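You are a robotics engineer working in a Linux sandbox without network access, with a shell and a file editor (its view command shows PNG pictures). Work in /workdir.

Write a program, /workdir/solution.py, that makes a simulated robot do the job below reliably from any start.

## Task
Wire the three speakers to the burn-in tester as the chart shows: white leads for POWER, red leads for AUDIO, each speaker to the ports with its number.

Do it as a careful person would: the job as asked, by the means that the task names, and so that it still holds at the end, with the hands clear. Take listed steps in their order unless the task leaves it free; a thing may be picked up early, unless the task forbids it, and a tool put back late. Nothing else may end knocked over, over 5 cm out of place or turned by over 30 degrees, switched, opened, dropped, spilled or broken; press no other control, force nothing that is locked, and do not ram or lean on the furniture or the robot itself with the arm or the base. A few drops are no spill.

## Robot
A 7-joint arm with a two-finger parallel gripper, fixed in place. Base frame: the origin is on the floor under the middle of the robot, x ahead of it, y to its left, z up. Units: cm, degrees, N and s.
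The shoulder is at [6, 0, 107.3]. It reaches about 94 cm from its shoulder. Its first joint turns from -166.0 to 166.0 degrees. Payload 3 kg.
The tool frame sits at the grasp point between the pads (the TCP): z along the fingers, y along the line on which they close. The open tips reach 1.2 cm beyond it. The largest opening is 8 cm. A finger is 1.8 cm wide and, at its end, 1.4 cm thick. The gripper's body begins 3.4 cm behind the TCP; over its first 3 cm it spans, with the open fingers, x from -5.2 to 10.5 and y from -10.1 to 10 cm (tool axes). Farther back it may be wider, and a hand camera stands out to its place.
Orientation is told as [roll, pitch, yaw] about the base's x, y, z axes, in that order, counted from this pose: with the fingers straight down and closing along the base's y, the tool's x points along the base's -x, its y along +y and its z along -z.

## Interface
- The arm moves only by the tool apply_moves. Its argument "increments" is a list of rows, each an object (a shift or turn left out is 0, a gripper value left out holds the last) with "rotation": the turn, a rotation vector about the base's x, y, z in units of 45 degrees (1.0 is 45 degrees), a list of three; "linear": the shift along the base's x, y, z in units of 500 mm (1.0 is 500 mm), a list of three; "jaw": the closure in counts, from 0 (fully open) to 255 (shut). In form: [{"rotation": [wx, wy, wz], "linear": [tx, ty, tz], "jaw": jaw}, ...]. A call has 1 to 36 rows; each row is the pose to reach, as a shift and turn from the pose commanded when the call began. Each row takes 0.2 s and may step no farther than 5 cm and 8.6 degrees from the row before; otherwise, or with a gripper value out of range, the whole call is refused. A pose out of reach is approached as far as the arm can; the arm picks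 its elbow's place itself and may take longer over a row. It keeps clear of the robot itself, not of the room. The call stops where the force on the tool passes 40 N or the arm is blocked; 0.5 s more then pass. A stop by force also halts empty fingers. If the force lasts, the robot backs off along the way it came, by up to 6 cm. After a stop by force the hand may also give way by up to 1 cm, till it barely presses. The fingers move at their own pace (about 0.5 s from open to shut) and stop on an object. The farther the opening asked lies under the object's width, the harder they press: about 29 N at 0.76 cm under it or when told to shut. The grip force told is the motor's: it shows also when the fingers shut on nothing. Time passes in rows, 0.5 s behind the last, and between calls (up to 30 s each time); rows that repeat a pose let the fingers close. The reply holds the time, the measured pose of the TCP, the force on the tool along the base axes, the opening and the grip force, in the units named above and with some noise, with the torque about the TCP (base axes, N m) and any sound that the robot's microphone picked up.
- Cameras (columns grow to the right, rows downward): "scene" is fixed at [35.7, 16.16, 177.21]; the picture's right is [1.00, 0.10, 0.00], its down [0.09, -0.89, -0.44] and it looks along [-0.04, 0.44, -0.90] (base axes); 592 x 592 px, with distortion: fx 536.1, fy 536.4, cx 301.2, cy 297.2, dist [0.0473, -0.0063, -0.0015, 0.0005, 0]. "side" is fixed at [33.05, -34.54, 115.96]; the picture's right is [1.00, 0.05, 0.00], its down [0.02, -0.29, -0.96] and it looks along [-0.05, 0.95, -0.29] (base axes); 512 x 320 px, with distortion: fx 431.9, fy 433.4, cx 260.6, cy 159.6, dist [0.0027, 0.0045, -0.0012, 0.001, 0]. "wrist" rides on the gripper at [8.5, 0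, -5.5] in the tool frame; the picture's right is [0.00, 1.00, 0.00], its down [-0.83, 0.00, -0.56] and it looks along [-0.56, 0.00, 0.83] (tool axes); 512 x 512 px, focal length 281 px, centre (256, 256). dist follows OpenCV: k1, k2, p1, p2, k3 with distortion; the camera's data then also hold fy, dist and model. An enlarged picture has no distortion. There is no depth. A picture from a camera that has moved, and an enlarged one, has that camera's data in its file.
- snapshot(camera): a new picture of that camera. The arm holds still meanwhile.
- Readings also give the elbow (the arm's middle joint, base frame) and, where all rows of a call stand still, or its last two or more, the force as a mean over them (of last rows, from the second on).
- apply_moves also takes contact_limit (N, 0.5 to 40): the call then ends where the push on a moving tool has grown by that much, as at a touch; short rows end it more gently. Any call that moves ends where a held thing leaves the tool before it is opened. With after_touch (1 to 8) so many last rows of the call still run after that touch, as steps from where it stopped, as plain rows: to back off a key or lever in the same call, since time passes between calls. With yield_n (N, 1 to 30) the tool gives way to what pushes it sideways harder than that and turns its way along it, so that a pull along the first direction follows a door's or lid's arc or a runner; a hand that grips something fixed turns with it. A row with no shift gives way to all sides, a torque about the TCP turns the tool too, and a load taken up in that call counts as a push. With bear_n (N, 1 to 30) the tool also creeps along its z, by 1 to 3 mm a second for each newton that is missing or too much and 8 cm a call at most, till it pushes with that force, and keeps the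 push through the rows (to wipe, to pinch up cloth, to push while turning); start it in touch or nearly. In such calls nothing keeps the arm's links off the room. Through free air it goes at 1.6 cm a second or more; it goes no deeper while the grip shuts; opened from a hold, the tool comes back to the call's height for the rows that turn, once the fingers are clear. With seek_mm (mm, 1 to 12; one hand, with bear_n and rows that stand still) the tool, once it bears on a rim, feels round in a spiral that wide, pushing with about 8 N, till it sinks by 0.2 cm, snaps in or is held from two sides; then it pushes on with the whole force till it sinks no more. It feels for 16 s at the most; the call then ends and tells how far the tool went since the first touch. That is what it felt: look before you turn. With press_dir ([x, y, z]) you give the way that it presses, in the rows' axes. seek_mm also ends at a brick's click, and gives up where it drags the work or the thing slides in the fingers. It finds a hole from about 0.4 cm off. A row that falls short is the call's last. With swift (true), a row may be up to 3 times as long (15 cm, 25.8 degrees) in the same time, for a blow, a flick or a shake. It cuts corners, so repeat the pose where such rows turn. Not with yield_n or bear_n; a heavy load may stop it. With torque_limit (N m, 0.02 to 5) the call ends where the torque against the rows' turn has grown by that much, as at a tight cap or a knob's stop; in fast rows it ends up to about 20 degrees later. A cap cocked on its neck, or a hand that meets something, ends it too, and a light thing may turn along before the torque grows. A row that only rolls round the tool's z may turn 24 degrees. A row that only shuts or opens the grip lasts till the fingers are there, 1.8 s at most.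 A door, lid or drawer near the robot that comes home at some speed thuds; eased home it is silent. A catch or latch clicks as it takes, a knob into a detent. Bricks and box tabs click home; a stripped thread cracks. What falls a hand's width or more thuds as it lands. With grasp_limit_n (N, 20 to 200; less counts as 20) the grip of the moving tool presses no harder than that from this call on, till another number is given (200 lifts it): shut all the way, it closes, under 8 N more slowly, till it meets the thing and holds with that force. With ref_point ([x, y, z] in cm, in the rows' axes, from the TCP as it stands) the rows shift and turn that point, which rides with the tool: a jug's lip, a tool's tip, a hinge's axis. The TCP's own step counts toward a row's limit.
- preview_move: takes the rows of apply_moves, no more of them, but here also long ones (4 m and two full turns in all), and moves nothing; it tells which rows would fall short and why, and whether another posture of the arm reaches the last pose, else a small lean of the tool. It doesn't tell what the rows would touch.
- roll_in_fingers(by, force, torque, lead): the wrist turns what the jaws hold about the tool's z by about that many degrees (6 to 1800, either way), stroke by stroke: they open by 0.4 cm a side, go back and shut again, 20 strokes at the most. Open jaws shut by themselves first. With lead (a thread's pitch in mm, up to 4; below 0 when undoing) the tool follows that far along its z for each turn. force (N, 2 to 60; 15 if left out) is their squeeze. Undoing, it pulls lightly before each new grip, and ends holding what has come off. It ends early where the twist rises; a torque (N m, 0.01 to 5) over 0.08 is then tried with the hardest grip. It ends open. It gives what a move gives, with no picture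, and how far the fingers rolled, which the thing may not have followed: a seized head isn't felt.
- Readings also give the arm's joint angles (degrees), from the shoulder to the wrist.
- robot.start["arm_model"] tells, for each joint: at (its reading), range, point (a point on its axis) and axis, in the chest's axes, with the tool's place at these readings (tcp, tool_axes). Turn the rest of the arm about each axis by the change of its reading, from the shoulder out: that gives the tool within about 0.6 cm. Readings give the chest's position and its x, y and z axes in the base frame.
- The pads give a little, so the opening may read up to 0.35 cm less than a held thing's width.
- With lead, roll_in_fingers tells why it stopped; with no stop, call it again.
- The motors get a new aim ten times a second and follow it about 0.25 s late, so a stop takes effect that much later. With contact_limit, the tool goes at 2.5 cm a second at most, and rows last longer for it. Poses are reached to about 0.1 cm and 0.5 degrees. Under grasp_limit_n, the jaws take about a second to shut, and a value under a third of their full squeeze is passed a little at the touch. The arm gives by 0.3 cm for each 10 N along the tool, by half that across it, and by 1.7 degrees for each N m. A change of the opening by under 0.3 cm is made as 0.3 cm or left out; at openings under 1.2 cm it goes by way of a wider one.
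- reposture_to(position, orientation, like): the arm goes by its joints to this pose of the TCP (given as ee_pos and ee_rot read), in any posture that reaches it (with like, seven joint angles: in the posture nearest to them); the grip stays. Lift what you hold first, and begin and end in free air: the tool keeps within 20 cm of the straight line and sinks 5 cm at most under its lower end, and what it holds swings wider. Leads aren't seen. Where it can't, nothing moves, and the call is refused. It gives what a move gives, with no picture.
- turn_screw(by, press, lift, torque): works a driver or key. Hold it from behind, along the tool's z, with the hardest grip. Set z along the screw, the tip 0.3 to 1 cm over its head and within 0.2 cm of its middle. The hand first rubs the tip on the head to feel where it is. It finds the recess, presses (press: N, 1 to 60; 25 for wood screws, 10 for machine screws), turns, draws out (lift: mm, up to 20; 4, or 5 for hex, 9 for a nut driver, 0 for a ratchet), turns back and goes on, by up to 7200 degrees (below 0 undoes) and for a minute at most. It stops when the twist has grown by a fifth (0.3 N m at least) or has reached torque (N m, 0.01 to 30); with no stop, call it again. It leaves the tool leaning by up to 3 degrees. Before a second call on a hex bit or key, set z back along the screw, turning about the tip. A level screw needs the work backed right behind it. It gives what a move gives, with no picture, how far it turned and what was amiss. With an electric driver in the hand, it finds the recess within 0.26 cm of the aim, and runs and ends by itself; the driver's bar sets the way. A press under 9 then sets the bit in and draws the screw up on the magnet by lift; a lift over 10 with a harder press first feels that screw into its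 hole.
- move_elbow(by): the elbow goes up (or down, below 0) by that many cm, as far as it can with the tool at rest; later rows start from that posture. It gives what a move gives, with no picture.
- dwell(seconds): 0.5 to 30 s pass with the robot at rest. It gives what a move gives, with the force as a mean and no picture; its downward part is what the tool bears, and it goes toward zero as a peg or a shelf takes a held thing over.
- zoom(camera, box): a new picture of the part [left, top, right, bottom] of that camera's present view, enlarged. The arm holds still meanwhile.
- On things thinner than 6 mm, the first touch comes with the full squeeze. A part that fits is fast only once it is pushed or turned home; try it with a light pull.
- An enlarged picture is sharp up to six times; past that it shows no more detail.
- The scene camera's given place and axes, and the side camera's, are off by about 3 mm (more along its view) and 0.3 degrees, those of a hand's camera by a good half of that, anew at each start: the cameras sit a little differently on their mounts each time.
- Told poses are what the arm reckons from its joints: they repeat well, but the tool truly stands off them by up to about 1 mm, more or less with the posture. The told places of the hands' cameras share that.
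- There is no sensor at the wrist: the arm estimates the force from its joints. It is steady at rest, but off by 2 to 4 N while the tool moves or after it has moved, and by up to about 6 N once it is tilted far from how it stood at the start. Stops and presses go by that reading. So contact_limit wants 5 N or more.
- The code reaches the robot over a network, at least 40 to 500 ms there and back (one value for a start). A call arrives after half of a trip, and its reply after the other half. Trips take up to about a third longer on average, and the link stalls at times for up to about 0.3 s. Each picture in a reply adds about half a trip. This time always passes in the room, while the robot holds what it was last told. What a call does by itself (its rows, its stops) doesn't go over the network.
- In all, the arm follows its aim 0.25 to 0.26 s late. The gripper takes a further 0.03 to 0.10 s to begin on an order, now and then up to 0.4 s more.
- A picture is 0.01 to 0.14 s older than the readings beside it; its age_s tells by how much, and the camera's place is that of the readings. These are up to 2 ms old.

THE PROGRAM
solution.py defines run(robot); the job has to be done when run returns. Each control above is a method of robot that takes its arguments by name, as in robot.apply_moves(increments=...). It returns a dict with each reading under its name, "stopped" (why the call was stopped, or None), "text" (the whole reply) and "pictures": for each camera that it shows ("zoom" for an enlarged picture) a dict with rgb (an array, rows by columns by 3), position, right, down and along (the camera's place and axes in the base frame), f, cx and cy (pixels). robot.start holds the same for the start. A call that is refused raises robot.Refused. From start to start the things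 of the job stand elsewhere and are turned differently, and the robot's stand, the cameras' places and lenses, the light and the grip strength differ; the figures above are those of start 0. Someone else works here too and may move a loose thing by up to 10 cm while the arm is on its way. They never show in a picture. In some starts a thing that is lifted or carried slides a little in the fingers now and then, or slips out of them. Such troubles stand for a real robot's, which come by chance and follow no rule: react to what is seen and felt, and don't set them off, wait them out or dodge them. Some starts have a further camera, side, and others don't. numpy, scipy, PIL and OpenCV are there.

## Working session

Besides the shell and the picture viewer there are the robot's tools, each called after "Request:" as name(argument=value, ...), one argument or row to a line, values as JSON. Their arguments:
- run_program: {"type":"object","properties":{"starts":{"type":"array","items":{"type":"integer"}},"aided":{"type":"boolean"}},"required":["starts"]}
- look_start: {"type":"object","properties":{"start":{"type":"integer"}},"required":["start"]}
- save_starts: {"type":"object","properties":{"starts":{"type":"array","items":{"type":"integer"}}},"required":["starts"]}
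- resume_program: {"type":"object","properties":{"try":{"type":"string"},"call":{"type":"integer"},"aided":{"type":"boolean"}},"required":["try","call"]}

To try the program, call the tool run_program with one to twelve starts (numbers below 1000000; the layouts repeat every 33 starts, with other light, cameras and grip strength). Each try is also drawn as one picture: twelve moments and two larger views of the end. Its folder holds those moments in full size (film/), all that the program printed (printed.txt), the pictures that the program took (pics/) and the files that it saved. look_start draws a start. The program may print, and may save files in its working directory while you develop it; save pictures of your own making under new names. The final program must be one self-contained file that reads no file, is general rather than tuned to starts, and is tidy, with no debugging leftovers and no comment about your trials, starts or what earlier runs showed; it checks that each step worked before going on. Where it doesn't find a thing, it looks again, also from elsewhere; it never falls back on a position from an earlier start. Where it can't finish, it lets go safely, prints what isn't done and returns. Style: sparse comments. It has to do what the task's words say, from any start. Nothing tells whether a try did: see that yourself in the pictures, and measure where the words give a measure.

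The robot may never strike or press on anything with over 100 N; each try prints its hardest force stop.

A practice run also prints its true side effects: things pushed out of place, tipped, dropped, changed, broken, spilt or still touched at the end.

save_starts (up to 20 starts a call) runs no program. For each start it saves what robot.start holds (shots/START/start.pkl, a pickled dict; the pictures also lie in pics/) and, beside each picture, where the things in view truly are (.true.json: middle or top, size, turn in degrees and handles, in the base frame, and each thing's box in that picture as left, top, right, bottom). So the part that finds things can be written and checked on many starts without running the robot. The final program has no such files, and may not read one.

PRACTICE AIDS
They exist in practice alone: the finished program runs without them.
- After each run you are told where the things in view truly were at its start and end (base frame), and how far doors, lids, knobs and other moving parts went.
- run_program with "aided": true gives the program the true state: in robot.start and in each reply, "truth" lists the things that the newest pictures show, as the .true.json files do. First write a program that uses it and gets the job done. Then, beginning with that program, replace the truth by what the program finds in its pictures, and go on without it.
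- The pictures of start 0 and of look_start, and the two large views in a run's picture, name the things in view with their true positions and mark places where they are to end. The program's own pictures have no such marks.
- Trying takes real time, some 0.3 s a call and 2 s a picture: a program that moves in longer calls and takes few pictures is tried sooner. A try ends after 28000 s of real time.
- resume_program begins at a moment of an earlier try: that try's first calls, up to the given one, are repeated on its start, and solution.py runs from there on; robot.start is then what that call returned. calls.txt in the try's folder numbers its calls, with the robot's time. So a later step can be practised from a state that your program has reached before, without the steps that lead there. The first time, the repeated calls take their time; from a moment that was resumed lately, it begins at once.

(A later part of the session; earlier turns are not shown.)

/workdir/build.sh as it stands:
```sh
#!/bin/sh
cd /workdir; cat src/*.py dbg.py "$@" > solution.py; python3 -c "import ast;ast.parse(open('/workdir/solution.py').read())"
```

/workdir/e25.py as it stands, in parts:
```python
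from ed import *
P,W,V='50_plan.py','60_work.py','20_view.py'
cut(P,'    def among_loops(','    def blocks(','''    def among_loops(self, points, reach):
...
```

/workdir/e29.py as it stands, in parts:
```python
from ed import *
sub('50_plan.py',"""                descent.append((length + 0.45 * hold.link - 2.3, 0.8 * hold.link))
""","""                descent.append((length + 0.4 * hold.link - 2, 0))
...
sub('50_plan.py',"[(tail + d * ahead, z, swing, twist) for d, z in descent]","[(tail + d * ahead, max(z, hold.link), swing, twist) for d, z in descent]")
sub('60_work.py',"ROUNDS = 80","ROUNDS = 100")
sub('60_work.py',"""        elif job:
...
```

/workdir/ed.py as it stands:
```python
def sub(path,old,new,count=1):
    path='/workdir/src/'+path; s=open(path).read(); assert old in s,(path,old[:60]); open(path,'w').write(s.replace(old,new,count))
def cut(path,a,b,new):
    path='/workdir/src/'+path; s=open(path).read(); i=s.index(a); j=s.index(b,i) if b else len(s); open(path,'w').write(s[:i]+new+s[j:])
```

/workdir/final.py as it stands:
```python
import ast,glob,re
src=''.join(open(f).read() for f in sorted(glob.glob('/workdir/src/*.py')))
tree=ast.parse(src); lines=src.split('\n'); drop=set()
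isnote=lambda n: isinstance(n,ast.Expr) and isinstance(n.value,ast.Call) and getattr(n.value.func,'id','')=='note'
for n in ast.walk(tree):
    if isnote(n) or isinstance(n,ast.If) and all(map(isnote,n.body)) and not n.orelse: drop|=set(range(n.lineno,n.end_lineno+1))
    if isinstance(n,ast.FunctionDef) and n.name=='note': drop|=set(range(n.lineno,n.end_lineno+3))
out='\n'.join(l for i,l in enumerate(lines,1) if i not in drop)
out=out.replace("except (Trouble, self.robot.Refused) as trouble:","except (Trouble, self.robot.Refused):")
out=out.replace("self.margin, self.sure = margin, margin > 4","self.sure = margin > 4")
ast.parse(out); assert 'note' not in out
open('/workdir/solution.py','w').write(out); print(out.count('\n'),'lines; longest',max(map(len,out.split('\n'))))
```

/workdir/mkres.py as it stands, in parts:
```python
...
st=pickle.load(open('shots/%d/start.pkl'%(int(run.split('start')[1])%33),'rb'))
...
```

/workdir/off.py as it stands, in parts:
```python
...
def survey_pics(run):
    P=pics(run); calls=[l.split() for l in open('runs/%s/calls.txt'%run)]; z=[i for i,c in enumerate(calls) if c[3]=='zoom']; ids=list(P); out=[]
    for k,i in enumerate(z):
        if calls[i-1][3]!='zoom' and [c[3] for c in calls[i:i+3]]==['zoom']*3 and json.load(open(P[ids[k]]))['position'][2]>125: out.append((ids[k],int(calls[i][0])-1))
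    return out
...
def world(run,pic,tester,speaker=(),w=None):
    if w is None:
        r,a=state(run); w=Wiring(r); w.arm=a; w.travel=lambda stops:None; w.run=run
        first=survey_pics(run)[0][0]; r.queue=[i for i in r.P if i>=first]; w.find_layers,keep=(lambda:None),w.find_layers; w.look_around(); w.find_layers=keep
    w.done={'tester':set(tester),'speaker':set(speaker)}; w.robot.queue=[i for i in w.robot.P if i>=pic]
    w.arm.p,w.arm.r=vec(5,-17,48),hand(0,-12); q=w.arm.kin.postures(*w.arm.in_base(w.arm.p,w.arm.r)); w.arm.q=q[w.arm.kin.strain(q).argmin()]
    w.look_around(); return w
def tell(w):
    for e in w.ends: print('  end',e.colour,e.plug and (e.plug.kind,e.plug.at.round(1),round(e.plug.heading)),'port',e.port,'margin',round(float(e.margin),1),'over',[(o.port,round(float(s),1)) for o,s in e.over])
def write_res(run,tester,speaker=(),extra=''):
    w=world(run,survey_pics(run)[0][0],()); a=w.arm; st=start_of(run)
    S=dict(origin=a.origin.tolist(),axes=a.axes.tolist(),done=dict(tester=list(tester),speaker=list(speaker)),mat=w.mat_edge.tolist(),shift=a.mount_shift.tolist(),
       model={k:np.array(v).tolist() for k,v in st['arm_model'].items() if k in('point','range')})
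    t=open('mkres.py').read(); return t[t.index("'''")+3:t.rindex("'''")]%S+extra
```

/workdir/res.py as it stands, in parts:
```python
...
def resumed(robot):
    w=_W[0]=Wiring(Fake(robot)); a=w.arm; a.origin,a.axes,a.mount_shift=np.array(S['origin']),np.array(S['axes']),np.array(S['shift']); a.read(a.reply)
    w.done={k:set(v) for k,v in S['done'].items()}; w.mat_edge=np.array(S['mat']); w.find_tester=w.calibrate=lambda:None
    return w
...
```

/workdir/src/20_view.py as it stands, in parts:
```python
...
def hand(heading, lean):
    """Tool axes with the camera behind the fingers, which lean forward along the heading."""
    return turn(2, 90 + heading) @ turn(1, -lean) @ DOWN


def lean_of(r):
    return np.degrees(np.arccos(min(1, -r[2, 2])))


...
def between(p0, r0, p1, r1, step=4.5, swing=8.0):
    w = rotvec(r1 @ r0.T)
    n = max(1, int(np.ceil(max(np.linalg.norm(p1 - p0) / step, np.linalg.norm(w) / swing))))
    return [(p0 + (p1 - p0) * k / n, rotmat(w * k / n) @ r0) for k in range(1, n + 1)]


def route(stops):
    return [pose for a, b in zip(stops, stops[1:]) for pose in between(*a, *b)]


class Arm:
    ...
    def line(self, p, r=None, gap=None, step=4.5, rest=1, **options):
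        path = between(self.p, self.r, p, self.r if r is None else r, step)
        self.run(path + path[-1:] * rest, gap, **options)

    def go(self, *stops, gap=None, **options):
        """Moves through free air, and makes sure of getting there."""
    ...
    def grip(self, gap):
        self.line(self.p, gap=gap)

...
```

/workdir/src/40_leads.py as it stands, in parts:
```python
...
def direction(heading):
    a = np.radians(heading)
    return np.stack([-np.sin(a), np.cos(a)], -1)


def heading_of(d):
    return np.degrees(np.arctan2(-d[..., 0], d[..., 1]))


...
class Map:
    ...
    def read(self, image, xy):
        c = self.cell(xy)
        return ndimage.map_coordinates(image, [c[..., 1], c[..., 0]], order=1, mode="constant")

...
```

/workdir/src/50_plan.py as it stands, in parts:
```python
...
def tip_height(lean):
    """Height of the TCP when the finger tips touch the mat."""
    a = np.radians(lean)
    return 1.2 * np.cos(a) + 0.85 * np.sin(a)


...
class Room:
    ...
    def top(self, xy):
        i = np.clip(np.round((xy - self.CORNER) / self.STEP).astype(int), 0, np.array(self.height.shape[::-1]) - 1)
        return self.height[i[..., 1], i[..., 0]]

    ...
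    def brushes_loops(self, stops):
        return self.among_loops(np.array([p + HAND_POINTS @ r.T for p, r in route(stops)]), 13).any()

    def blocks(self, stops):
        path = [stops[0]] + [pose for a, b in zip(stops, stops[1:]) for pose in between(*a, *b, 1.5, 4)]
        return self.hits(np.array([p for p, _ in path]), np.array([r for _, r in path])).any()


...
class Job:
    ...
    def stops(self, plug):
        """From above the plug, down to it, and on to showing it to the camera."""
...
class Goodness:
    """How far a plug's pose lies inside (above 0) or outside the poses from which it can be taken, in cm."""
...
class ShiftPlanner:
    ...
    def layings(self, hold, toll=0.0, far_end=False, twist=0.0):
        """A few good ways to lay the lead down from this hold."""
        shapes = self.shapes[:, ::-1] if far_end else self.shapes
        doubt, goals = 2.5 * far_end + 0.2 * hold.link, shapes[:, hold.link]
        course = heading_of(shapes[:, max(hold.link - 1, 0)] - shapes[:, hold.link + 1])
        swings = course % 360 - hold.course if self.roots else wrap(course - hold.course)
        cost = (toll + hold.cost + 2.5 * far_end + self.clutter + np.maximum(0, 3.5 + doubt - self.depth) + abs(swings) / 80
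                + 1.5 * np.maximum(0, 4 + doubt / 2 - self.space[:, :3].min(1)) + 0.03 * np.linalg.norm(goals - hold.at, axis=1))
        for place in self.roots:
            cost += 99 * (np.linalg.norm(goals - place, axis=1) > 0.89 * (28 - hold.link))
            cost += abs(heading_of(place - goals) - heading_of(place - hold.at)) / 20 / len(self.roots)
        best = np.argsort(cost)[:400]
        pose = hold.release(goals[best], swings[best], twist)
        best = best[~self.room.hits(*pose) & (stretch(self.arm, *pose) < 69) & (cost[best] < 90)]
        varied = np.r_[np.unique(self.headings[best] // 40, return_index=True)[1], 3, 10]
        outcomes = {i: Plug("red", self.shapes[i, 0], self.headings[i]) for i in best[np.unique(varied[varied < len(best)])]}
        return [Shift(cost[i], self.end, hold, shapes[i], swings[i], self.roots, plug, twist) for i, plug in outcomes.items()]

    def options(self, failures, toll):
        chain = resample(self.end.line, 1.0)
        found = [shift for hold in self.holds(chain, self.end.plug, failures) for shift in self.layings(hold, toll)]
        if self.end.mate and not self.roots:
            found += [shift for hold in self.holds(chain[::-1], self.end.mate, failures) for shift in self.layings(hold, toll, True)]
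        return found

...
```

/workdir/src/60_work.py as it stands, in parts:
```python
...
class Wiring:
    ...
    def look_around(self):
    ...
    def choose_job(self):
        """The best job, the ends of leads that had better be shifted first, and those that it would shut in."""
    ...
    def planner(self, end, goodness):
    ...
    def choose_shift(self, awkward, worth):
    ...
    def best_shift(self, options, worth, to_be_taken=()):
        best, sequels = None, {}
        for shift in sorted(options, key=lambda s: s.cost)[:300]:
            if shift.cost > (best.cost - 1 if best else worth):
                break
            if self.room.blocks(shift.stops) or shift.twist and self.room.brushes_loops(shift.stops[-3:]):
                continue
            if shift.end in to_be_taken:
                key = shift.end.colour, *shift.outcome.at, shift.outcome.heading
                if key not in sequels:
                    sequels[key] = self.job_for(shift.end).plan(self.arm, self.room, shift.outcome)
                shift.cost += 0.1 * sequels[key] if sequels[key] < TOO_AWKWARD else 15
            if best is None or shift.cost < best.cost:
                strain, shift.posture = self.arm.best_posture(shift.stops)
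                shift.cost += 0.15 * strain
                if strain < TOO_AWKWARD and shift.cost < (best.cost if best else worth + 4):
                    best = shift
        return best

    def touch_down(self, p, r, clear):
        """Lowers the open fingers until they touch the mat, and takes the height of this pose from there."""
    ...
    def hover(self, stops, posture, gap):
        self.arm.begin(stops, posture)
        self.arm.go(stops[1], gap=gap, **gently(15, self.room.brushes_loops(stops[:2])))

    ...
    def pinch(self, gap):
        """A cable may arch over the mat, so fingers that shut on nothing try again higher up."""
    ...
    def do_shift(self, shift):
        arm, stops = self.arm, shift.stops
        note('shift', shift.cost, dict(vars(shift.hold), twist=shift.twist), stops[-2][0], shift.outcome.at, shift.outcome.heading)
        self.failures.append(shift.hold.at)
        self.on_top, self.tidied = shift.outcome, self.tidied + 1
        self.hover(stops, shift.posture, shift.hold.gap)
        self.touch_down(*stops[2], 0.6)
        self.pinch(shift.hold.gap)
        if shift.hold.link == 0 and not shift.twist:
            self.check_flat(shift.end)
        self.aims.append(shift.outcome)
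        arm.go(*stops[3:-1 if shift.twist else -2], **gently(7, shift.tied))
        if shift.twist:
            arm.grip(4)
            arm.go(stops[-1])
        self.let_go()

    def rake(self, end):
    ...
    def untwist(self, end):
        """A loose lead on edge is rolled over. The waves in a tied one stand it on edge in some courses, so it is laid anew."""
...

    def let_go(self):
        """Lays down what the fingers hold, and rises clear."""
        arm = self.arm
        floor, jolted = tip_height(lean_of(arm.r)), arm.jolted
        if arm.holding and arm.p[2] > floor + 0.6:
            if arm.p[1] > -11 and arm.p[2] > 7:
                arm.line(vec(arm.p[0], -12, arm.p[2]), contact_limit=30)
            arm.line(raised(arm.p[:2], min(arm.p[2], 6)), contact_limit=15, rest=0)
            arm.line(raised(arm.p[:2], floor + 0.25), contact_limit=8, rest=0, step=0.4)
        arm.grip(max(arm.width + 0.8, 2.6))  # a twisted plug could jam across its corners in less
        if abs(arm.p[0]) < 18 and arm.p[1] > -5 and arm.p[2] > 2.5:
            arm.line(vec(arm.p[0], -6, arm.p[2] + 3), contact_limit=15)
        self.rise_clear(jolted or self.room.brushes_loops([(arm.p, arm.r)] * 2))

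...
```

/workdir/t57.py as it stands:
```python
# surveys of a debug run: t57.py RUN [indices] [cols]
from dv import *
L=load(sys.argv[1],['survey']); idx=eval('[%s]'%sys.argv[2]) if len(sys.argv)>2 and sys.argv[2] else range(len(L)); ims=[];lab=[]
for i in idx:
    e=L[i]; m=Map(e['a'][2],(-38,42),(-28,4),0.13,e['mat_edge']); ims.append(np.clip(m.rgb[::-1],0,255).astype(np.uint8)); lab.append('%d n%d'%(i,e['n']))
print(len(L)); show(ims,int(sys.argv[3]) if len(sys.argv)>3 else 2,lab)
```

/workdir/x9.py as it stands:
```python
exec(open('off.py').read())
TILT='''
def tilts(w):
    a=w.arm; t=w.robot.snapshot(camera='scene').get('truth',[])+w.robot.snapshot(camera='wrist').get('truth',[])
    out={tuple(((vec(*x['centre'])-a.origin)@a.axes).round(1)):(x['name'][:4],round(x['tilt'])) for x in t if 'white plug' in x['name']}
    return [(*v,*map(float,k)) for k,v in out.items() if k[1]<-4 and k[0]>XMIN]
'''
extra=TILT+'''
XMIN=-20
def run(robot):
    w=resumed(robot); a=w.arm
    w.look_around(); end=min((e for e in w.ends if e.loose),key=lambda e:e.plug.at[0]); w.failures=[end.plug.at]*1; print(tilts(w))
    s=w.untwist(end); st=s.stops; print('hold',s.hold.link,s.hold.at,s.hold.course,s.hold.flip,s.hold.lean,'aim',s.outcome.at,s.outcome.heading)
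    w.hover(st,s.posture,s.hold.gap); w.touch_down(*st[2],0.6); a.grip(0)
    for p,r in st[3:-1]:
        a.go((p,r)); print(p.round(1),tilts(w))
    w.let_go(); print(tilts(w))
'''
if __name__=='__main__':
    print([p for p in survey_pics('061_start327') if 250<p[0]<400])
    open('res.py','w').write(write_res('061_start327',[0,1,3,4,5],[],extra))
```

View /workdir/v/a.png

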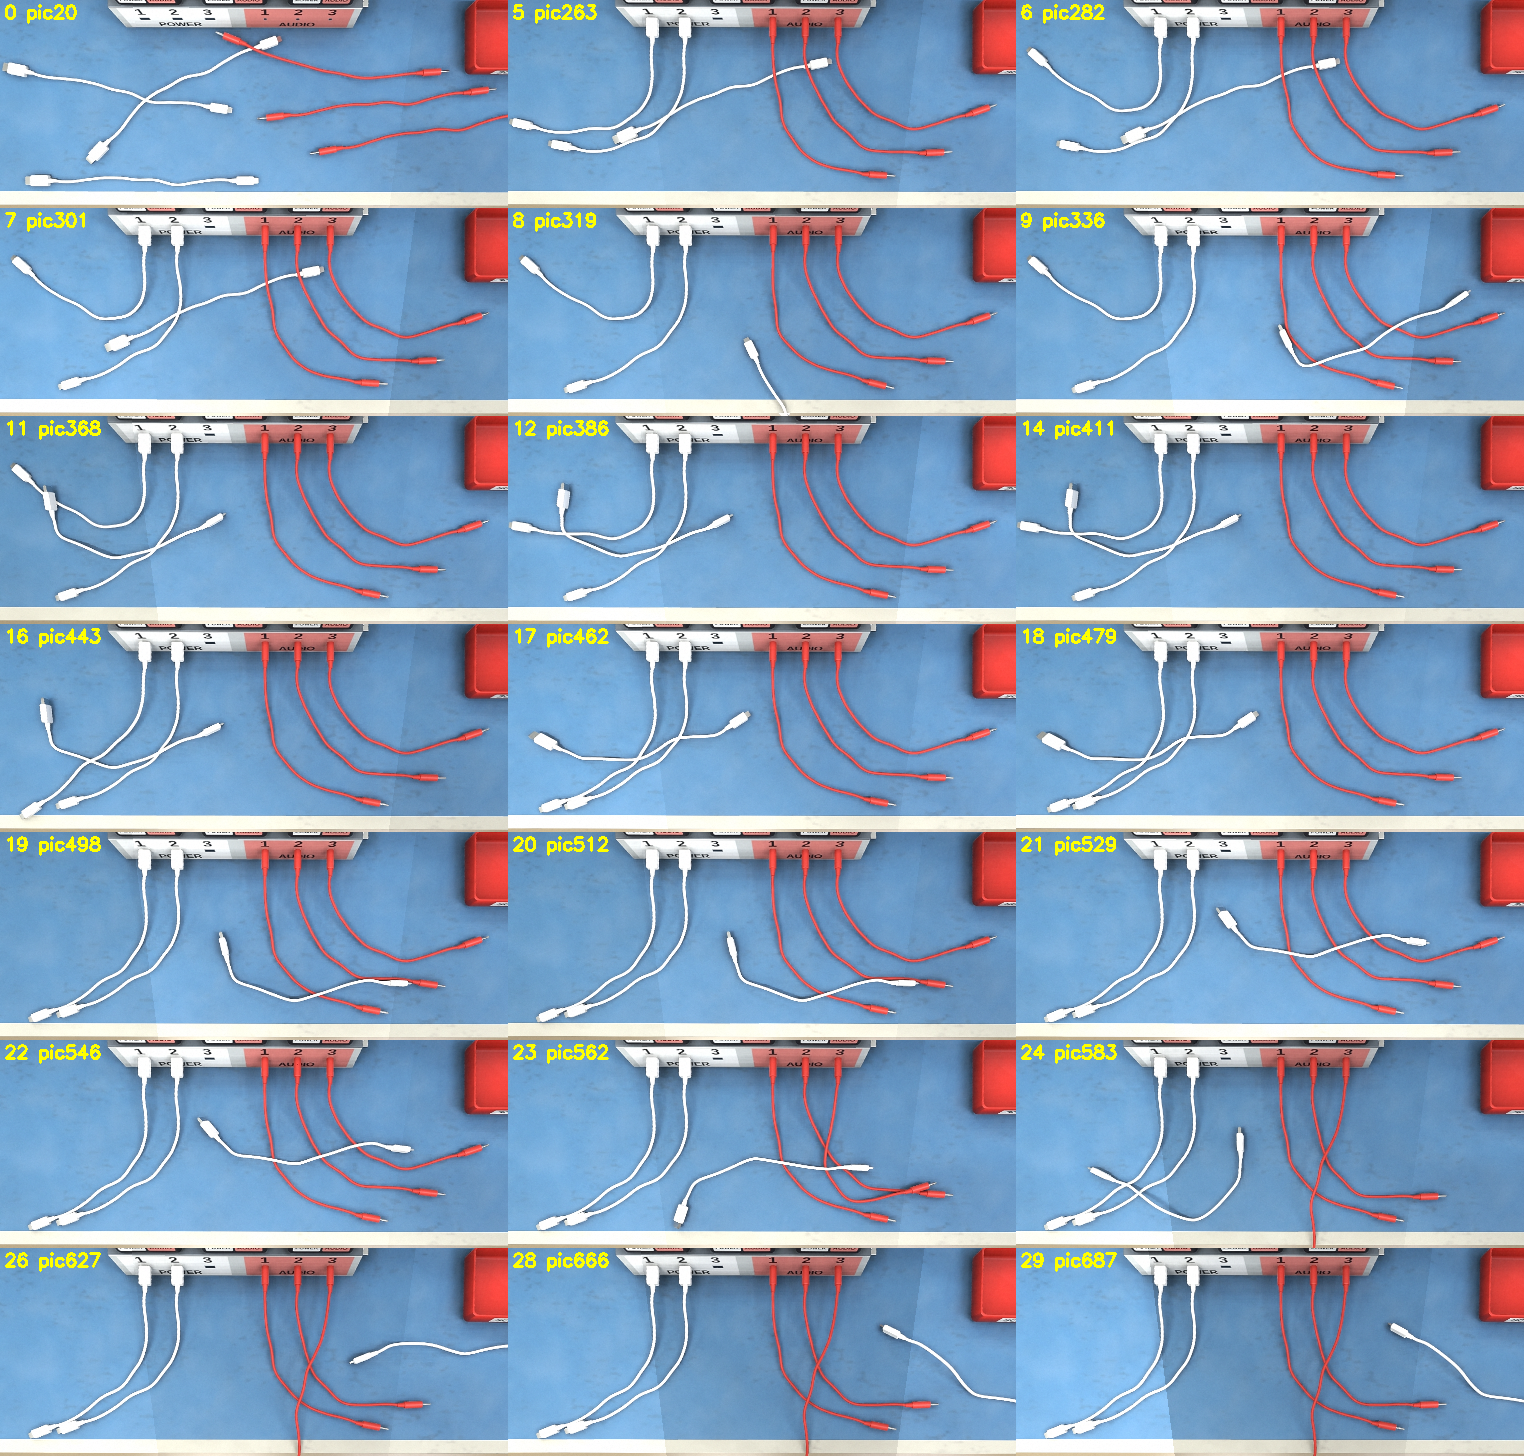

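```bash
cd /workdir && cat > t58.py <<'EOF'
exec(open('off.py').read())
SHOW=set()
run='068_start336'; print(survey_pics(run))
w=None; T=[0,1,3,4,5]
for pic in (263,282,301):
    w=world(run,pic,T,w=w); print(pic); tell(w)
    job,awk,corn=w.choose_job(); print('job',job and job.end.plug.at,[e.plug and e.plug.at.round() for e in awk],corn)
    s=w.choose_shift(awk,90); print('shift',s and (s.cost,s.end.port,vars(s.hold),s.outcome.at,s.outcome.heading))
    w.failures.append(s.hold.at); w.aims.append(s.outcome)
print([p.round(1) for p,r in s.stops], w.mat_edge)
EOF
timeout 500 python3 t58.py; sed -n 258,276p runs/068_start336/calls.txt; ls runs/068_start336/pics | awk -F_ '$1>300 && $1<322' | tr '\n' ' '
```

```text
[(20, 16), (69, 54), (118, 93), (159, 129), (224, 188), (263, 223), (282, 240), (301, 257), (319, 274), (336, 290), (350, 303), (368, 319), (386, 336), (398, 348), (411, 360), (427, 375), (443, 391), (462, 409), (479, 425), (498, 443), (512, 457), (529, 473), (546, 489), (562, 505), (583, 525), (607, 548), (627, 567), (647, 587), (666, 605), (687, 625)]
263
  end white ('slim', array([-33.6, -14.4]), 76) port 0 margin 30.0 over []
  end white ('slim', array([-27.7, -17.6]), 78) port 1 margin 30.0 over [(None, 0.5)]
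  end white ('wide', array([-18.4, -16.1]), 114) port None margin 30.0 over [(1, 0.5), (3, 1.0), (4, 1.0)]
  end white ('slim', array([10.8, -5.2]), -79) port None margin 30.0 over [(1, 0.5), (3, 1.0), (4, 1.0)]
  end red ('red', array([ 34.5, -12.2]), -72) port 5 margin 30.0 over []
  end red ('red', array([ 19.5, -21.8]), -95) port 3 margin 30.0 over [(None, 0.0)]
  end red ('red', array([ 27.9, -18.4]), -89) port 4 margin 30.0 over [(None, 0.0)]
job None [array([-18., -16.])] []
shift (np.float64(7.855471460826306), 0, {'cost': np.float64(-0.44000000000000006), 'link': 0, 'at': array([-33.59, -14.37]), 'course': np.float64(76.86055795957608), 'flip': 0, 'lean': 0, 'gap': np.float64(3.4000000000000004)}, array([-32.49,  -4.48]), 53.99999999999997)
282
  end white ('slim', array([-32.4,  -4.4]), 48) port 0 margin 29.0 over []
  end white ('slim', array([-27.7, -17.6]), 78) port 1 margin 30.0 over [(None, 0.5)]
  end white ('wide', array([-18.3, -16.1]), 113) port None margin 30.0 over [(1, 0.5), (4, 1.0), (3, 1.0)]
  end white ('slim', array([10.8, -5.2]), -79) port None margin 30.0 over [(1, 0.5), (4, 1.0), (3, 1.0)]
  end red ('red', array([ 34.6, -12.2]), -72) port 5 margin 30.0 over []
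  end red ('red', array([ 27.9, -18.4]), -89) port 4 margin 30.0 over [(None, 0.0)]
  end red ('red', array([ 19.5, -21.8]), -95) port 3 margin 30.0 over [(None, 0.0)]
job None [array([-18., -16.])] []
shift (np.float64(15.783049304729266), 1, {'cost': np.float64(-0.44000000000000006), 'link': 0, 'at': array([-27.67, -17.58]), 'course': np.float64(75.58687364127289), 'flip': 0, 'lean': 0, 'gap': np.float64(3.4000000000000004)}, array([-24.96, -22.11]), 110.0)
301
  end white ('wide', array([-17.8, -15.9]), 112) port None margin 30.0 over [(1, 0.5), (4, 1.0), (3, 1.0)]
  end white ('slim', array([-25., -22.]), 106) port 1 margin 29.7 over [(None, 0.5)]
  end white ('slim', array([-32.4,  -4.4]), 48) port 0 margin 30.0 over []
  end white ('slim', array([10.8, -5.2]), -79) port None margin 30.0 over [(1, 0.5), (4, 1.0), (3, 1.0)]
  end red ('red', array([ 34.6, -12.2]), -72) port 5 margin 30.0 over []
  end red ('red', array([ 28. , -18.5]), -88) port 4 margin 30.0 over [(None, 0.0)]
  end red ('red', array([ 19.5, -21.8]), -95) port 3 margin 30.0 over [(None, 0.0)]
job None [array([-18., -16.])] []
shift (np.float64(21.496684833290175), None, {'cost': np.float64(10.30719387755102), 'link': 14, 'at': array([ -5.19, -10.06]), 'course': np.float64(136.87887908712466), 'flip': 180, 'lean': 15, 'gap': np.float64(3.4393537846789974)}, array([ -5., -19.]), 90.0)
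[array([ -5.2, -12.5,  28.4]), array([ -5.2, -10.1,  13.4]), array([ -5.2, -10.1,   1.4]), array([ -5.2, -10.1,   3.9]), array([ -5.2, -12.5,   6.4]), array([ -5.2, -12.5,  13.3]), array([  6.4, -15.8,  19.4]), array([ 18. , -19. ,  19.4]), array([ 16. , -19. ,  15.4]), array([ 14.5, -19. ,  15.4]), array([  4.4, -19. ,  15.4]), array([  9. , -19. ,   3.9]), array([  9. , -19. ,   1.4]), array([  9. , -19. ,  13.4])] [-37.6  -24.28]
258 490.5 s zoom
259 491.0 s zoom
260 491.6 s zoom
261 493.3 s zoom
262 497.8 s reposture_to
263 499.9 s apply_moves
264 505.2 s apply_moves
265 508.5 s apply_moves
266 509.8 s apply_moves
267 511.2 s apply_moves
268 516.3 s apply_moves
269 517.3 s apply_moves
270 519.7 s apply_moves
271 521.2 s apply_moves
272 522.9 s apply_moves
273 524.8 s apply_moves
274 527.5 s reposture_to
275 527.9 s zoom
276 528.5 s zoom
301_zoom.json 301_zoom.png 302_zoom.json 302_zoom.png 303_zoom.json 303_zoom.png 304_zoom.json 304_zoom.png 319_zoom.json 319_zoom.png 320_zoom.json 320_zoom.png 321_zoom.json 321_zoom.png 
```

```bash
cd /workdir && cat > e30.py <<'EOF'
from ed import *
sub('20_view.py',"        path = between(self.p, self.r, p, self.r if r is None else r, step)\n","        path = between(self.p, self.r, p, self.r if r is None else r, step)[:35]\n")
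sub('50_plan.py','''    def blocks(self, stops):
''','''    def fits_rolled(self, stops):
        """Whether a hand that is rolled on its side keeps clear of the loops, and its wrist of the tester and the bench's things."""
        wrists = np.array([p - back * r[:, 2] for p, r in route(stops) if abs(r[2, 1]) > 0.3 for back in (20, 25, 30)])
        around = wrists[:, None, :2] + 9 * direction(np.arange(0, 360, 45))
        return not (self.brushes_loops(stops[-3:]) or (wrists[:, 1] > -10).any() or (self.top(around) > wrists[:, 2:] - 10).any())

    def blocks(self, stops):
''')
sub('60_work.py',"shift.twist and self.room.brushes_loops(shift.stops[-3:])","shift.twist and not self.room.fits_rolled(shift.stops)")
sub('50_plan.py',"""        for place in self.roots:
            cost += 99""","""        if not self.roots:  # both halves of a lead held far from its plugs can land aside, and slide off the bench
            cost += 3 * np.maximum(0, self.survey.mat_edge + 0.85 * hold.link - goals).sum(1)
        for place in self.roots:
            cost += 99""")
sub('60_work.py',"""        floor, jolted = tip_height(lean_of(arm.r)), arm.jolted
""","""        jolted = arm.jolted
        if abs(arm.r[2, 1]) > 0.3:  # rolled on its side
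            arm.line(arm.p + 3 * Z, hand(heading_of(arm.r[:2, 1]) - 90, 0), contact_limit=20)
        floor = tip_height(lean_of(arm.r))
""")
EOF
python3 e30.py && cat > t59.py <<'EOF'
exec(open('off.py').read())
SHOW=set()
run='068_start336'; w=None; T=[0,1,3,4,5]
print(np.allclose(hand(heading_of(hand(37,20)[:2,1])-90,0),hand(37,0)))
w=world(run,301,T); job,awk,corn=w.choose_job(); s=w.choose_shift(awk,90); print('shift',s.cost,s.end.port,s.hold.link,s.hold.at,s.stops[-2][0],s.outcome.at,s.outcome.heading)
for pic in (350,512,546,607,647,687):
    w=world(run,pic,T,w=w)
    for end in [e for e in w.ends if e.colour=='white' and e.port is None and e.plug]:
        t=time.time(); s=w.untwist(end)
        print(pic,end.plug.kind,end.plug.at.round(),end.loose,s and (round(s.cost),s.twist,s.hold.link,s.stops[-2][0].round(),(s.stops[-2][0]-25*s.stops[-2][1][:,2]).round(),s.outcome.heading),round(time.time()-t,1))
EOF
timeout 500 python3 t59.py
```

```text
True
shift 23.991797689840176 None 14 [ -5.19 -10.06] [ 11.02 -11.38   1.38] [ -2.5 -15. ] 105.0
350 wide [  5. -15.] True (43, np.float64(-60.0), 0, array([ -5., -11.,   8.]), array([-11., -32.,  21.]), 75.0) 2.8
350 slim [30. -9.] True (6, np.float64(60.0), 0, array([ -2., -13.,   8.]), array([ -3., -35.,  21.]), -90.0) 1.5
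512 wide [ -2. -13.] True (5, np.float64(-60.0), 0, array([ -5., -19.,   8.]), array([ -5., -41.,  21.]), 90.0) 2.7
512 slim [ 24. -18.] True (38, np.float64(60.0), 0, array([30., -9.,  8.]), array([ 36., -30.,  21.]), -74.99999999999999) 0.9
546 wide [-5. -9.] True (6, np.float64(-60.0), 0, array([ -8., -19.,   8.]), array([ -8., -41.,  21.]), 90.0) 2.1
546 slim [ 24. -12.] True (39, np.float64(60.0), 0, array([30., -9.,  8.]), array([ 36., -30.,  21.]), -74.99999999999999) 0.9
607 wide [ -2. -11.] True (5, np.float64(-60.0), 0, array([ -8., -19.,   8.]), array([ -8., -41.,  21.]), 90.0) 2.8
607 slim [-23. -16.] True (5, np.float64(60.0), 0, array([ 30., -11.,   8.]), array([ 36., -32.,  21.]), -74.99999999999999) 1.3
647 slim [ 18. -12.] True (4, np.float64(-60.0), 0, array([ -5., -15.,   8.]), array([ -5., -37.,  21.]), 90.0) 1.4
647 wide [48. -7.] True (14, 0, 10, array([ 20., -13.,   1.]), array([  8., -13.,  23.]), -90.0) 1.2
687 slim [21. -8.] True (5, np.float64(-60.0), 0, array([ -8., -19.,   8.]), array([ -7., -41.,  21.]), 90.0) 1.8
687 wide [ 49. -18.] True (9, 0, 5, array([ 25., -13.,   1.]), array([ 19., -13.,  26.]), -90.0) 1.4
```

```bash
cd /workdir && cat > x13.py <<'EOF'
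exec(open('off.py').read())
exec(open('x9.py').read().split("extra=")[0].split("\n",1)[1])
extra=TILT+'''
XMIN=-20
def run(robot):
    w=resumed(robot); a=w.arm
    w.look_around(); end=min((e for e in w.ends if e.loose),key=lambda e:e.plug.at[0])
    s=w.untwist(end); st=s.stops; print('hold',s.hold.link,s.twist,s.cost,'aim',s.outcome.at,s.outcome.heading)
    w.hover(st,s.posture,s.hold.gap); w.touch_down(*st[2],0.6); w.pinch(s.hold.gap); a.go(*st[3:-3]); print('abort at',a.p,a.r[2]); w.let_go(); print(a.p,a.r[2],a.holding)
    w.look_around(); print(tilts(w))
    end=max((e for e in w.ends if e.loose),key=lambda e:e.plug.kind=='wide'); s=w.untwist(end); print('hold',s.hold.link,s.twist,s.cost,'aim',s.outcome.at,s.outcome.heading)
    w.do_shift(s); w.look_around(); print(tilts(w))
    for want in (14,):
        end=max((e for e in w.ends if e.loose),key=lambda e:e.plug.kind=='wide'); pl=w.planner(end,Goodness(a,w.room,w.survey,w.side))
        s=w.best_shift([o for o in pl.options([],0) if o.hold.link==want],90)
        print('hold',s.hold.link,s.cost,s.hold.at,s.stops[-2][0],'aim',s.outcome.at,s.outcome.heading); w.do_shift(s); w.look_around(); print(tilts(w))
'''
open('res.py','w').write(write_res('061_start327',[0,1,3,4,5],[],extra))
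EOF
python3 x13.py && ./build.sh res.py
```

```text
(no output)
```

Request:
resume_program(
  try="061_start327",
  call=316,
  aided=true,
)

```text
start 327: the program ran to its end; ended at 620 s after 71 calls; force stops 0; side effects: power lead is still touched; picture: runs/069_start327/film.png
truly, at the start (base frame, cm): white power lead middle [11.1, 49.7, 74.2]; wide white plug middle [0.1, 60.1, 74.4], turned 47.0 degrees; slim white plug middle [22.1, 39.4, 74.4], turned -133.0 degrees; red audio lead middle [40.8, 23.6, 74.2]; red plug middle [29.5, 34.1, 74.5], turned 47.0 degrees; red plug middle [52.1, 13.1, 74.5], turned -133.0 degrees; white power lead middle [21.2, 59.3, 74.2]; wide white plug middle [8.9, 68.1, 74.4], turned 54.0 degrees; slim white plug middle [33.4, 50.5, 74.4], turned -126.0 degrees; red audio lead middle [47.7, 24.8, 74.2]; red plug middle [36.7, 35.6, 74.5], turned 43.0 degrees; red plug middle [59.0, 14.3, 74.5], turned -132.0 degrees; white power lead middle [16.1, 55.0, 74.2]; wide white plug middle [5.2, 65.5, 74.4], turned 46.0 degrees; slim white plug middle [26.9, 44.6, 74.4], turned -134.0 degrees; red audio lead middle [41.4, 34.3, 74.3]
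truly, at the end (base frame, cm): white power lead middle [29.6, 37.3, 118.3]; wide white plug middle [28.0, 33.2, 110.0], turned -84.0 degrees; slim white plug middle [31.2, 41.0, 111.5], turned -144.0 degrees; red audio lead middle [39.9, 32.1, 74.9]; red plug middle [45.0, 18.8, 74.5], turned -140.0 degrees; red plug middle [44.5, 45.2, 77.0], turned -45.0 degrees; white power lead middle [16.1, 56.1, 75.0]; wide white plug middle [29.0, 60.3, 77.0], turned -45.0 degrees; slim white plug middle [2.7, 60.6, 74.4], turned 55.0 degrees; red audio lead middle [39.9, 31.0, 75.2]; red plug middle [47.7, 41.9, 77.0], turned -45.0 degrees; red plug middle [45.1, 20.7, 74.6], turned -119.0 degrees; white power lead middle [20.3, 51.9, 75.0]; wide white plug middle [32.3, 57.0, 77.0], turned -45.0 degrees; slim white plug middle [8.5, 57.8, 74.7], turned 36.0 degrees; red audio lead middle [35.1, 35.8, 74.9]
hold 0 -60.0 6.538151059257384 aim [ -5. -11.] 75.0
abort at [  5.44 -13.84  16.7 ] [ 0.01 -0.87 -0.5 ]
[  5.36 -15.4   27.01] [ 0.  0. -1.] False
[('wide', 67, 5.1, -13.2, 1.4), ('slim', 86, 24.6, -24.2, 0.7)]
hold 0 60.0 59.20974903953657 aim [  2.5 -17. ] -120.00000000000001
[('wide', 74, 2.3, -15.8, 0.8)]
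hold 14 50.0373203053964 [ -9.63 -14.12] [ 16.48 -12.62   1.2 ] aim [30. -9.] -74.99999999999999
[('wide', 19, 5.3, -21.1, 36.0), ('slim', 29, 2.1, -13.4, 37.5)]
```

```bash
cd /workdir && python3 t57.py 069_start327; python3 final.py
```

```text
4
1730 lines; longest 133
```

View /workdir/v/a.png

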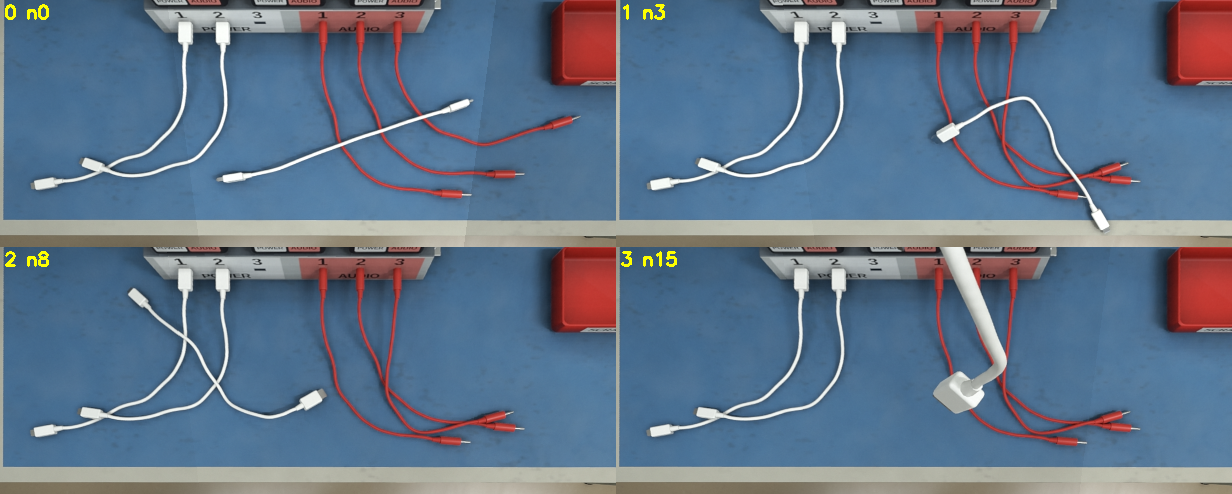

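```bash
cd /workdir && cut -c1-260 runs/069_start327/log.txt; tail -24 runs/069_start327/calls.txt; python3 - <<'EOF'
import cv2,glob,numpy as np
f=cv2.imread('/workdir/runs/069_start327/film.png'); cv2.imwrite('/workdir/v/b.png',f[600:])
EOF
```

```text
0 t501 survey s0@[-32. -20.]:30 s1@[-26. -17.]:30 s@[ 22. -10.]:30 w@[ -8. -19.]:30 r5@[ 35. -12.]:30 r3@[ 21. -21.]:30 r4@[ 27. -19.]:29
1 t501 crossing [-24.47 -18.04] 12.91
2 t519 gripped cable [ -7.73 -19.01   1.27] 0.84
3 t542 survey w@[  5. -13.]:30 s0@[-32. -20.]:30 s@[ 25. -25.]:30 s1@[-26. -17.]:30 r3@[ 21. -21.]:30 r5@[ 26. -18.]:7 r4@[ 27. -19.]:7
4 t542 crossing [-24.5  -18.05] 15.26
5 t542 crossing [ 22.92 -18.89] -2.13
6 t542 shift 59.21 {'cost': np.float64(35.56), 'link': 0, 'at': array([  5.11, -13.21]), 'course': np.float64(117.58570999479042), 'flip': 0, 'lean': 0, 'gap': np.float64(3.8000000000000003), 'twist': np.float64(60.0)} [  2.5 -17.    8. ] [  2.5 -17. ] -120.00
7 t561 gripped cable [  5.07 -13.22   1.67] 0.90
8 t582 survey w@[  2. -16.]:19 s0@[-32. -20.]:19 s@[-20.  -3.]:30 s1@[-26. -18.]:30 r3@[ 20. -21.]:30 r5@[ 26. -18.]:12 r4@[ 28. -19.]:12
9 t582 crossing [-13.98  -7.77] -5.16
10 t582 crossing [ -9.94 -13.73] -5.75
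11 t582 crossing [-24.68 -17.89] 7.40
12 t582 crossing [ 22.88 -18.88] -2.39
13 t582 shift 50.04 {'cost': np.float64(44.76), 'link': 14, 'at': array([ -9.63, -14.12]), 'course': np.float64(215.50708482634565), 'flip': 180, 'lean': 0, 'gap': np.float64(2.6), 'twist': 0.0} [ 16.48 -12.62   1.2 ] [30. -9.] -75.00
14 t600 gripped cable [ -9.62 -14.05   1.68] 0.26
15 t616 survey s0@[-32. -20.]:30 s1@[-26. -18.]:30 s@[ 12. -10.]:30 s@[ 7. -1.]:30 r3@[ 20. -21.]:26 r5@[ 26. -18.]:14 r4@[ 27. -19.]:14
16 t616 crossing [-24.55 -17.9 ] 12.86
17 t616 crossing [10.68 -6.52] -28.59
18 t616 crossing [ 23.28 -18.91] -1.57
364 585.0 s zoom
365 585.2 s snapshot
366 585.3 s snapshot
367 588.8 s reposture_to
368 590.4 s apply_moves
369 595.4 s apply_moves
370 597.9 s apply_moves
371 598.9 s apply_moves
372 600.5 s apply_moves
373 605.7 s apply_moves
374 606.5 s apply_moves
375 608.6 s apply_moves
376 609.8 s apply_moves
377 611.2 s apply_moves
378 612.8 s apply_moves
379 616.2 s reposture_to
380 616.3 s zoom
381 616.5 s zoom
382 616.6 s zoom
383 618.9 s zoom
384 619.0 s zoom
385 619.2 s zoom
386 619.3 s snapshot
387 619.5 s snapshot
```

View /workdir/v/b.png

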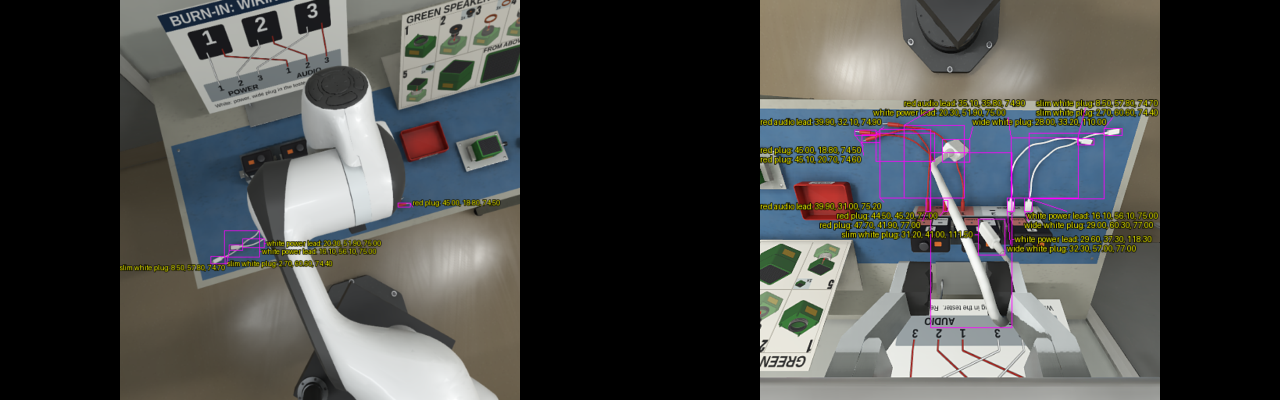

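```bash
cd /workdir && cat > e31.py <<'EOF'
from ed import *
sub('60_work.py',"""            arm.go(stops[-1])
        self.let_go()
""","""            arm.go(stops[-1])
        self.let_go(7 if shift.hold.link > 8 and not shift.tied else 2.6)  # an arch of cable needs room to topple
""")
sub('60_work.py',"    def let_go(self):","    def let_go(self, gap=2.6):")
sub('60_work.py',"arm.grip(max(arm.width + 0.8, 2.6))","arm.grip(max(arm.width + 0.8, gap))")
EOF
python3 e31.py && ./build.sh res.py
```

```text
(no output)
```

Request:
resume_program(
  try="061_start327",
  call=316,
  aided=true,
)

```text
start 327: the program crashed; ended at 560 s after 33 calls; force stops 0; side effects: audio lead b is still touched; picture: runs/070_start327/film.png
truly, at the start (base frame, cm): white power lead middle [11.1, 49.7, 74.2]; wide white plug middle [0.1, 60.1, 74.4], turned 47.0 degrees; slim white plug middle [22.1, 39.4, 74.4], turned -133.0 degrees; red audio lead middle [40.8, 23.6, 74.2]; red plug middle [29.5, 34.1, 74.5], turned 47.0 degrees; red plug middle [52.1, 13.1, 74.5], turned -133.0 degrees; white power lead middle [21.2, 59.3, 74.2]; wide white plug middle [8.9, 68.1, 74.4], turned 54.0 degrees; slim white plug middle [33.4, 50.5, 74.4], turned -126.0 degrees; red audio lead middle [47.7, 24.8, 74.2]; red plug middle [36.7, 35.6, 74.5], turned 43.0 degrees; red plug middle [59.0, 14.3, 74.5], turned -132.0 degrees; white power lead middle [16.1, 55.0, 74.2]; wide white plug middle [5.2, 65.5, 74.4], turned 46.0 degrees; slim white plug middle [26.9, 44.6, 74.4], turned -134.0 degrees; red audio lead middle [41.4, 34.3, 74.3]
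truly, at the end (base frame, cm): white power lead middle [37.2, 31.4, 75.4]; wide white plug middle [33.2, 38.6, 75.3], turned 92.0 degrees; slim white plug middle [45.9, 22.8, 74.4], turned 28.0 degrees; red audio lead middle [39.9, 32.2, 74.8]; red plug middle [45.1, 19.0, 74.7], turned -138.0 degrees; red plug middle [44.5, 45.2, 77.0], turned -45.0 degrees; white power lead middle [16.1, 56.1, 75.0]; wide white plug middle [29.0, 60.3, 77.0], turned -45.0 degrees; slim white plug middle [2.7, 60.6, 74.4], turned 55.0 degrees; red audio lead middle [40.2, 30.7, 75.0]; red plug middle [47.7, 41.9, 77.0], turned -45.0 degrees; red plug middle [45.8, 20.6, 74.5], turned -115.0 degrees; white power lead middle [20.1, 51.8, 75.0]; wide white plug middle [32.3, 57.0, 76.9], turned -45.0 degrees; slim white plug middle [8.7, 57.8, 74.7], turned 26.0 degrees; red audio lead middle [35.2, 35.8, 74.8]
hold 0 -60.0 6.536199150558184 aim [ -5. -11.] 75.0
abort at [  5.42 -13.78  16.69] [ 0.   -0.87 -0.5 ]
[  5.34 -15.29  27.01] [ 0.  0. -1.] False
[('wide', 71, 5.2, -13.7, 1.3), ('slim', 90, 25.4, -15.9, 0.4)]
hold 0 60.0 40.76869379649639 aim [ 30. -11.] -74.99999999999999
Traceback (most recent call last):
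  File "solution.py", line 1824, in run
    w.do_shift(s); w.look_around(); print(tilts(w))
    ~~~~~~~~~~^^^
  File "solution.py", line 1618, in do_shift
    self.touch_down(*stops[2], 0.6)
    ~~~~~~~~~~~~~~~^^^^^^^^^^^^^^^^
  File "solution.py", line 1424, in touch_down
    raise Trouble("the fingers came down on something")
<run_path>.Trouble: the fingers came down on something
```

```bash
cd /workdir && python3 t57.py 070_start327; python3 final.py
```

```text
2
1730 lines; longest 133
```

View /workdir/v/a.png

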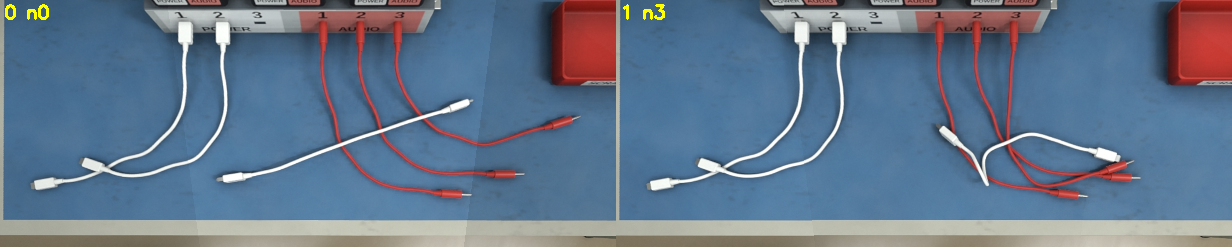

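```bash
cd /workdir && cat > x14.py <<'EOF'
exec(open('off.py').read())
exec(open('x9.py').read().split("extra=")[0].split("\n",1)[1])
extra=TILT+'''
XMIN=-20
def run(robot):
    w=resumed(robot); a=w.arm; w.look_around()
    for want in (14,16,14,12):
        try:
            end=max((e for e in w.ends if e.colour=='white' and e.port is None),key=lambda e:bool(e.plug) and e.plug.kind=='wide'); pl=w.planner(end,Goodness(a,w.room,w.survey,w.side))
            s=w.best_shift([o for o in pl.options([],0) if o.hold.link==want],90)
            if not s: continue
            print('hold',s.hold.link,round(s.cost),s.hold.at,s.stops[-2][0],'aim',s.outcome.at,s.outcome.heading); w.do_shift(s)
        except Trouble as t:
            print(t); w.let_go()
        w.look_around(); print(tilts(w))
'''
open('res.py','w').write(write_res('061_start327',[0,1,3,4,5],[],extra))
EOF
python3 x14.py && ./build.sh res.py
```

```text
(no output)
```

Request:
resume_program(
  try="061_start327",
  call=316,
  aided=true,
)

```text
start 327: the program ran to its end; ended at 601 s after 66 calls; force stops 0; side effects: power lead is still touched; picture: runs/071_start327/film.png
truly, at the start (base frame, cm): white power lead middle [11.1, 49.7, 74.2]; wide white plug middle [0.1, 60.1, 74.4], turned 47.0 degrees; slim white plug middle [22.1, 39.4, 74.4], turned -133.0 degrees; red audio lead middle [40.8, 23.6, 74.2]; red plug middle [29.5, 34.1, 74.5], turned 47.0 degrees; red plug middle [52.1, 13.1, 74.5], turned -133.0 degrees; white power lead middle [21.2, 59.3, 74.2]; wide white plug middle [8.9, 68.1, 74.4], turned 54.0 degrees; slim white plug middle [33.4, 50.5, 74.4], turned -126.0 degrees; red audio lead middle [47.7, 24.8, 74.2]; red plug middle [36.7, 35.6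, 74.5], turned 43.0 degrees; red plug middle [59.0, 14.3, 74.5], turned -132.0 degrees; white power lead middle [16.1, 55.0, 74.2]; wide white plug middle [5.2, 65.5, 74.4], turned 46.0 degrees; slim white plug middle [26.9, 44.6, 74.4], turned -134.0 degrees; red audio lead middle [41.4, 34.3, 74.3]
truly, at the end (base frame, cm): white power lead middle [33.5, 33.7, 118.1]; wide white plug middle [29.5, 32.7, 108.9], turned -157.0 degrees; slim white plug middle [36.7, 35.1, 112.7], turned -158.0 degrees; red audio lead middle [41.6, 32.1, 74.8]; red plug middle [45.8, 17.6, 74.5], turned -158.0 degrees; red plug middle [44.5, 45.2, 77.0], turned -46.0 degrees; white power lead middle [16.1, 56.1, 75.0]; wide white plug middle [29.0, 60.3, 77.0], turned -45.0 degrees; slim white plug middle [2.7, 60.6, 74.4], turned 55.0 degrees; red audio lead middle [46.1, 29.1, 75.0]; red plug middle [47.7, 41.9, 77.0], turned -45.0 degrees; red plug middle [55.6, 18.9, 74.5], turned -115.0 degrees; white power lead middle [20.1, 51.8, 75.0]; wide white plug middle [32.3, 57.0, 76.9], turned -45.0 degrees; slim white plug middle [8.7, 57.8, 74.7], turned 26.0 degrees; red audio lead middle [35.1, 35.8, 74.9]
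hold 14 50 [  5.59 -14.95] [ 12.12 -12.     1.2 ] aim [  0. -19.] 120.0
[('wide', 90, 0.8, -19.6, 0.4)]
hold 16 16 [ 14.74 -12.5 ] [  6.36 -11.     1.38] aim [ -7.5 -19. ] 120.0
[('wide', 95, -7.7, -18.9, 0.6), ('slim', 81, 9.9, -11.0, 0.8)]
hold 14 16 [  5.52 -19.41] [ 11.02 -11.38   1.38] aim [ -2.5 -15. ] 105.0
[('wide', 13, 6.8, -20.4, 34.9), ('slim', 39, 10.1, -13.7, 38.7), ('slim', 39, 10.2, -13.7, 38.7)]
```

```bash
cd /workdir && python3 t57.py 071_start327; python3 final.py
```

```text
4
1730 lines; longest 133
```

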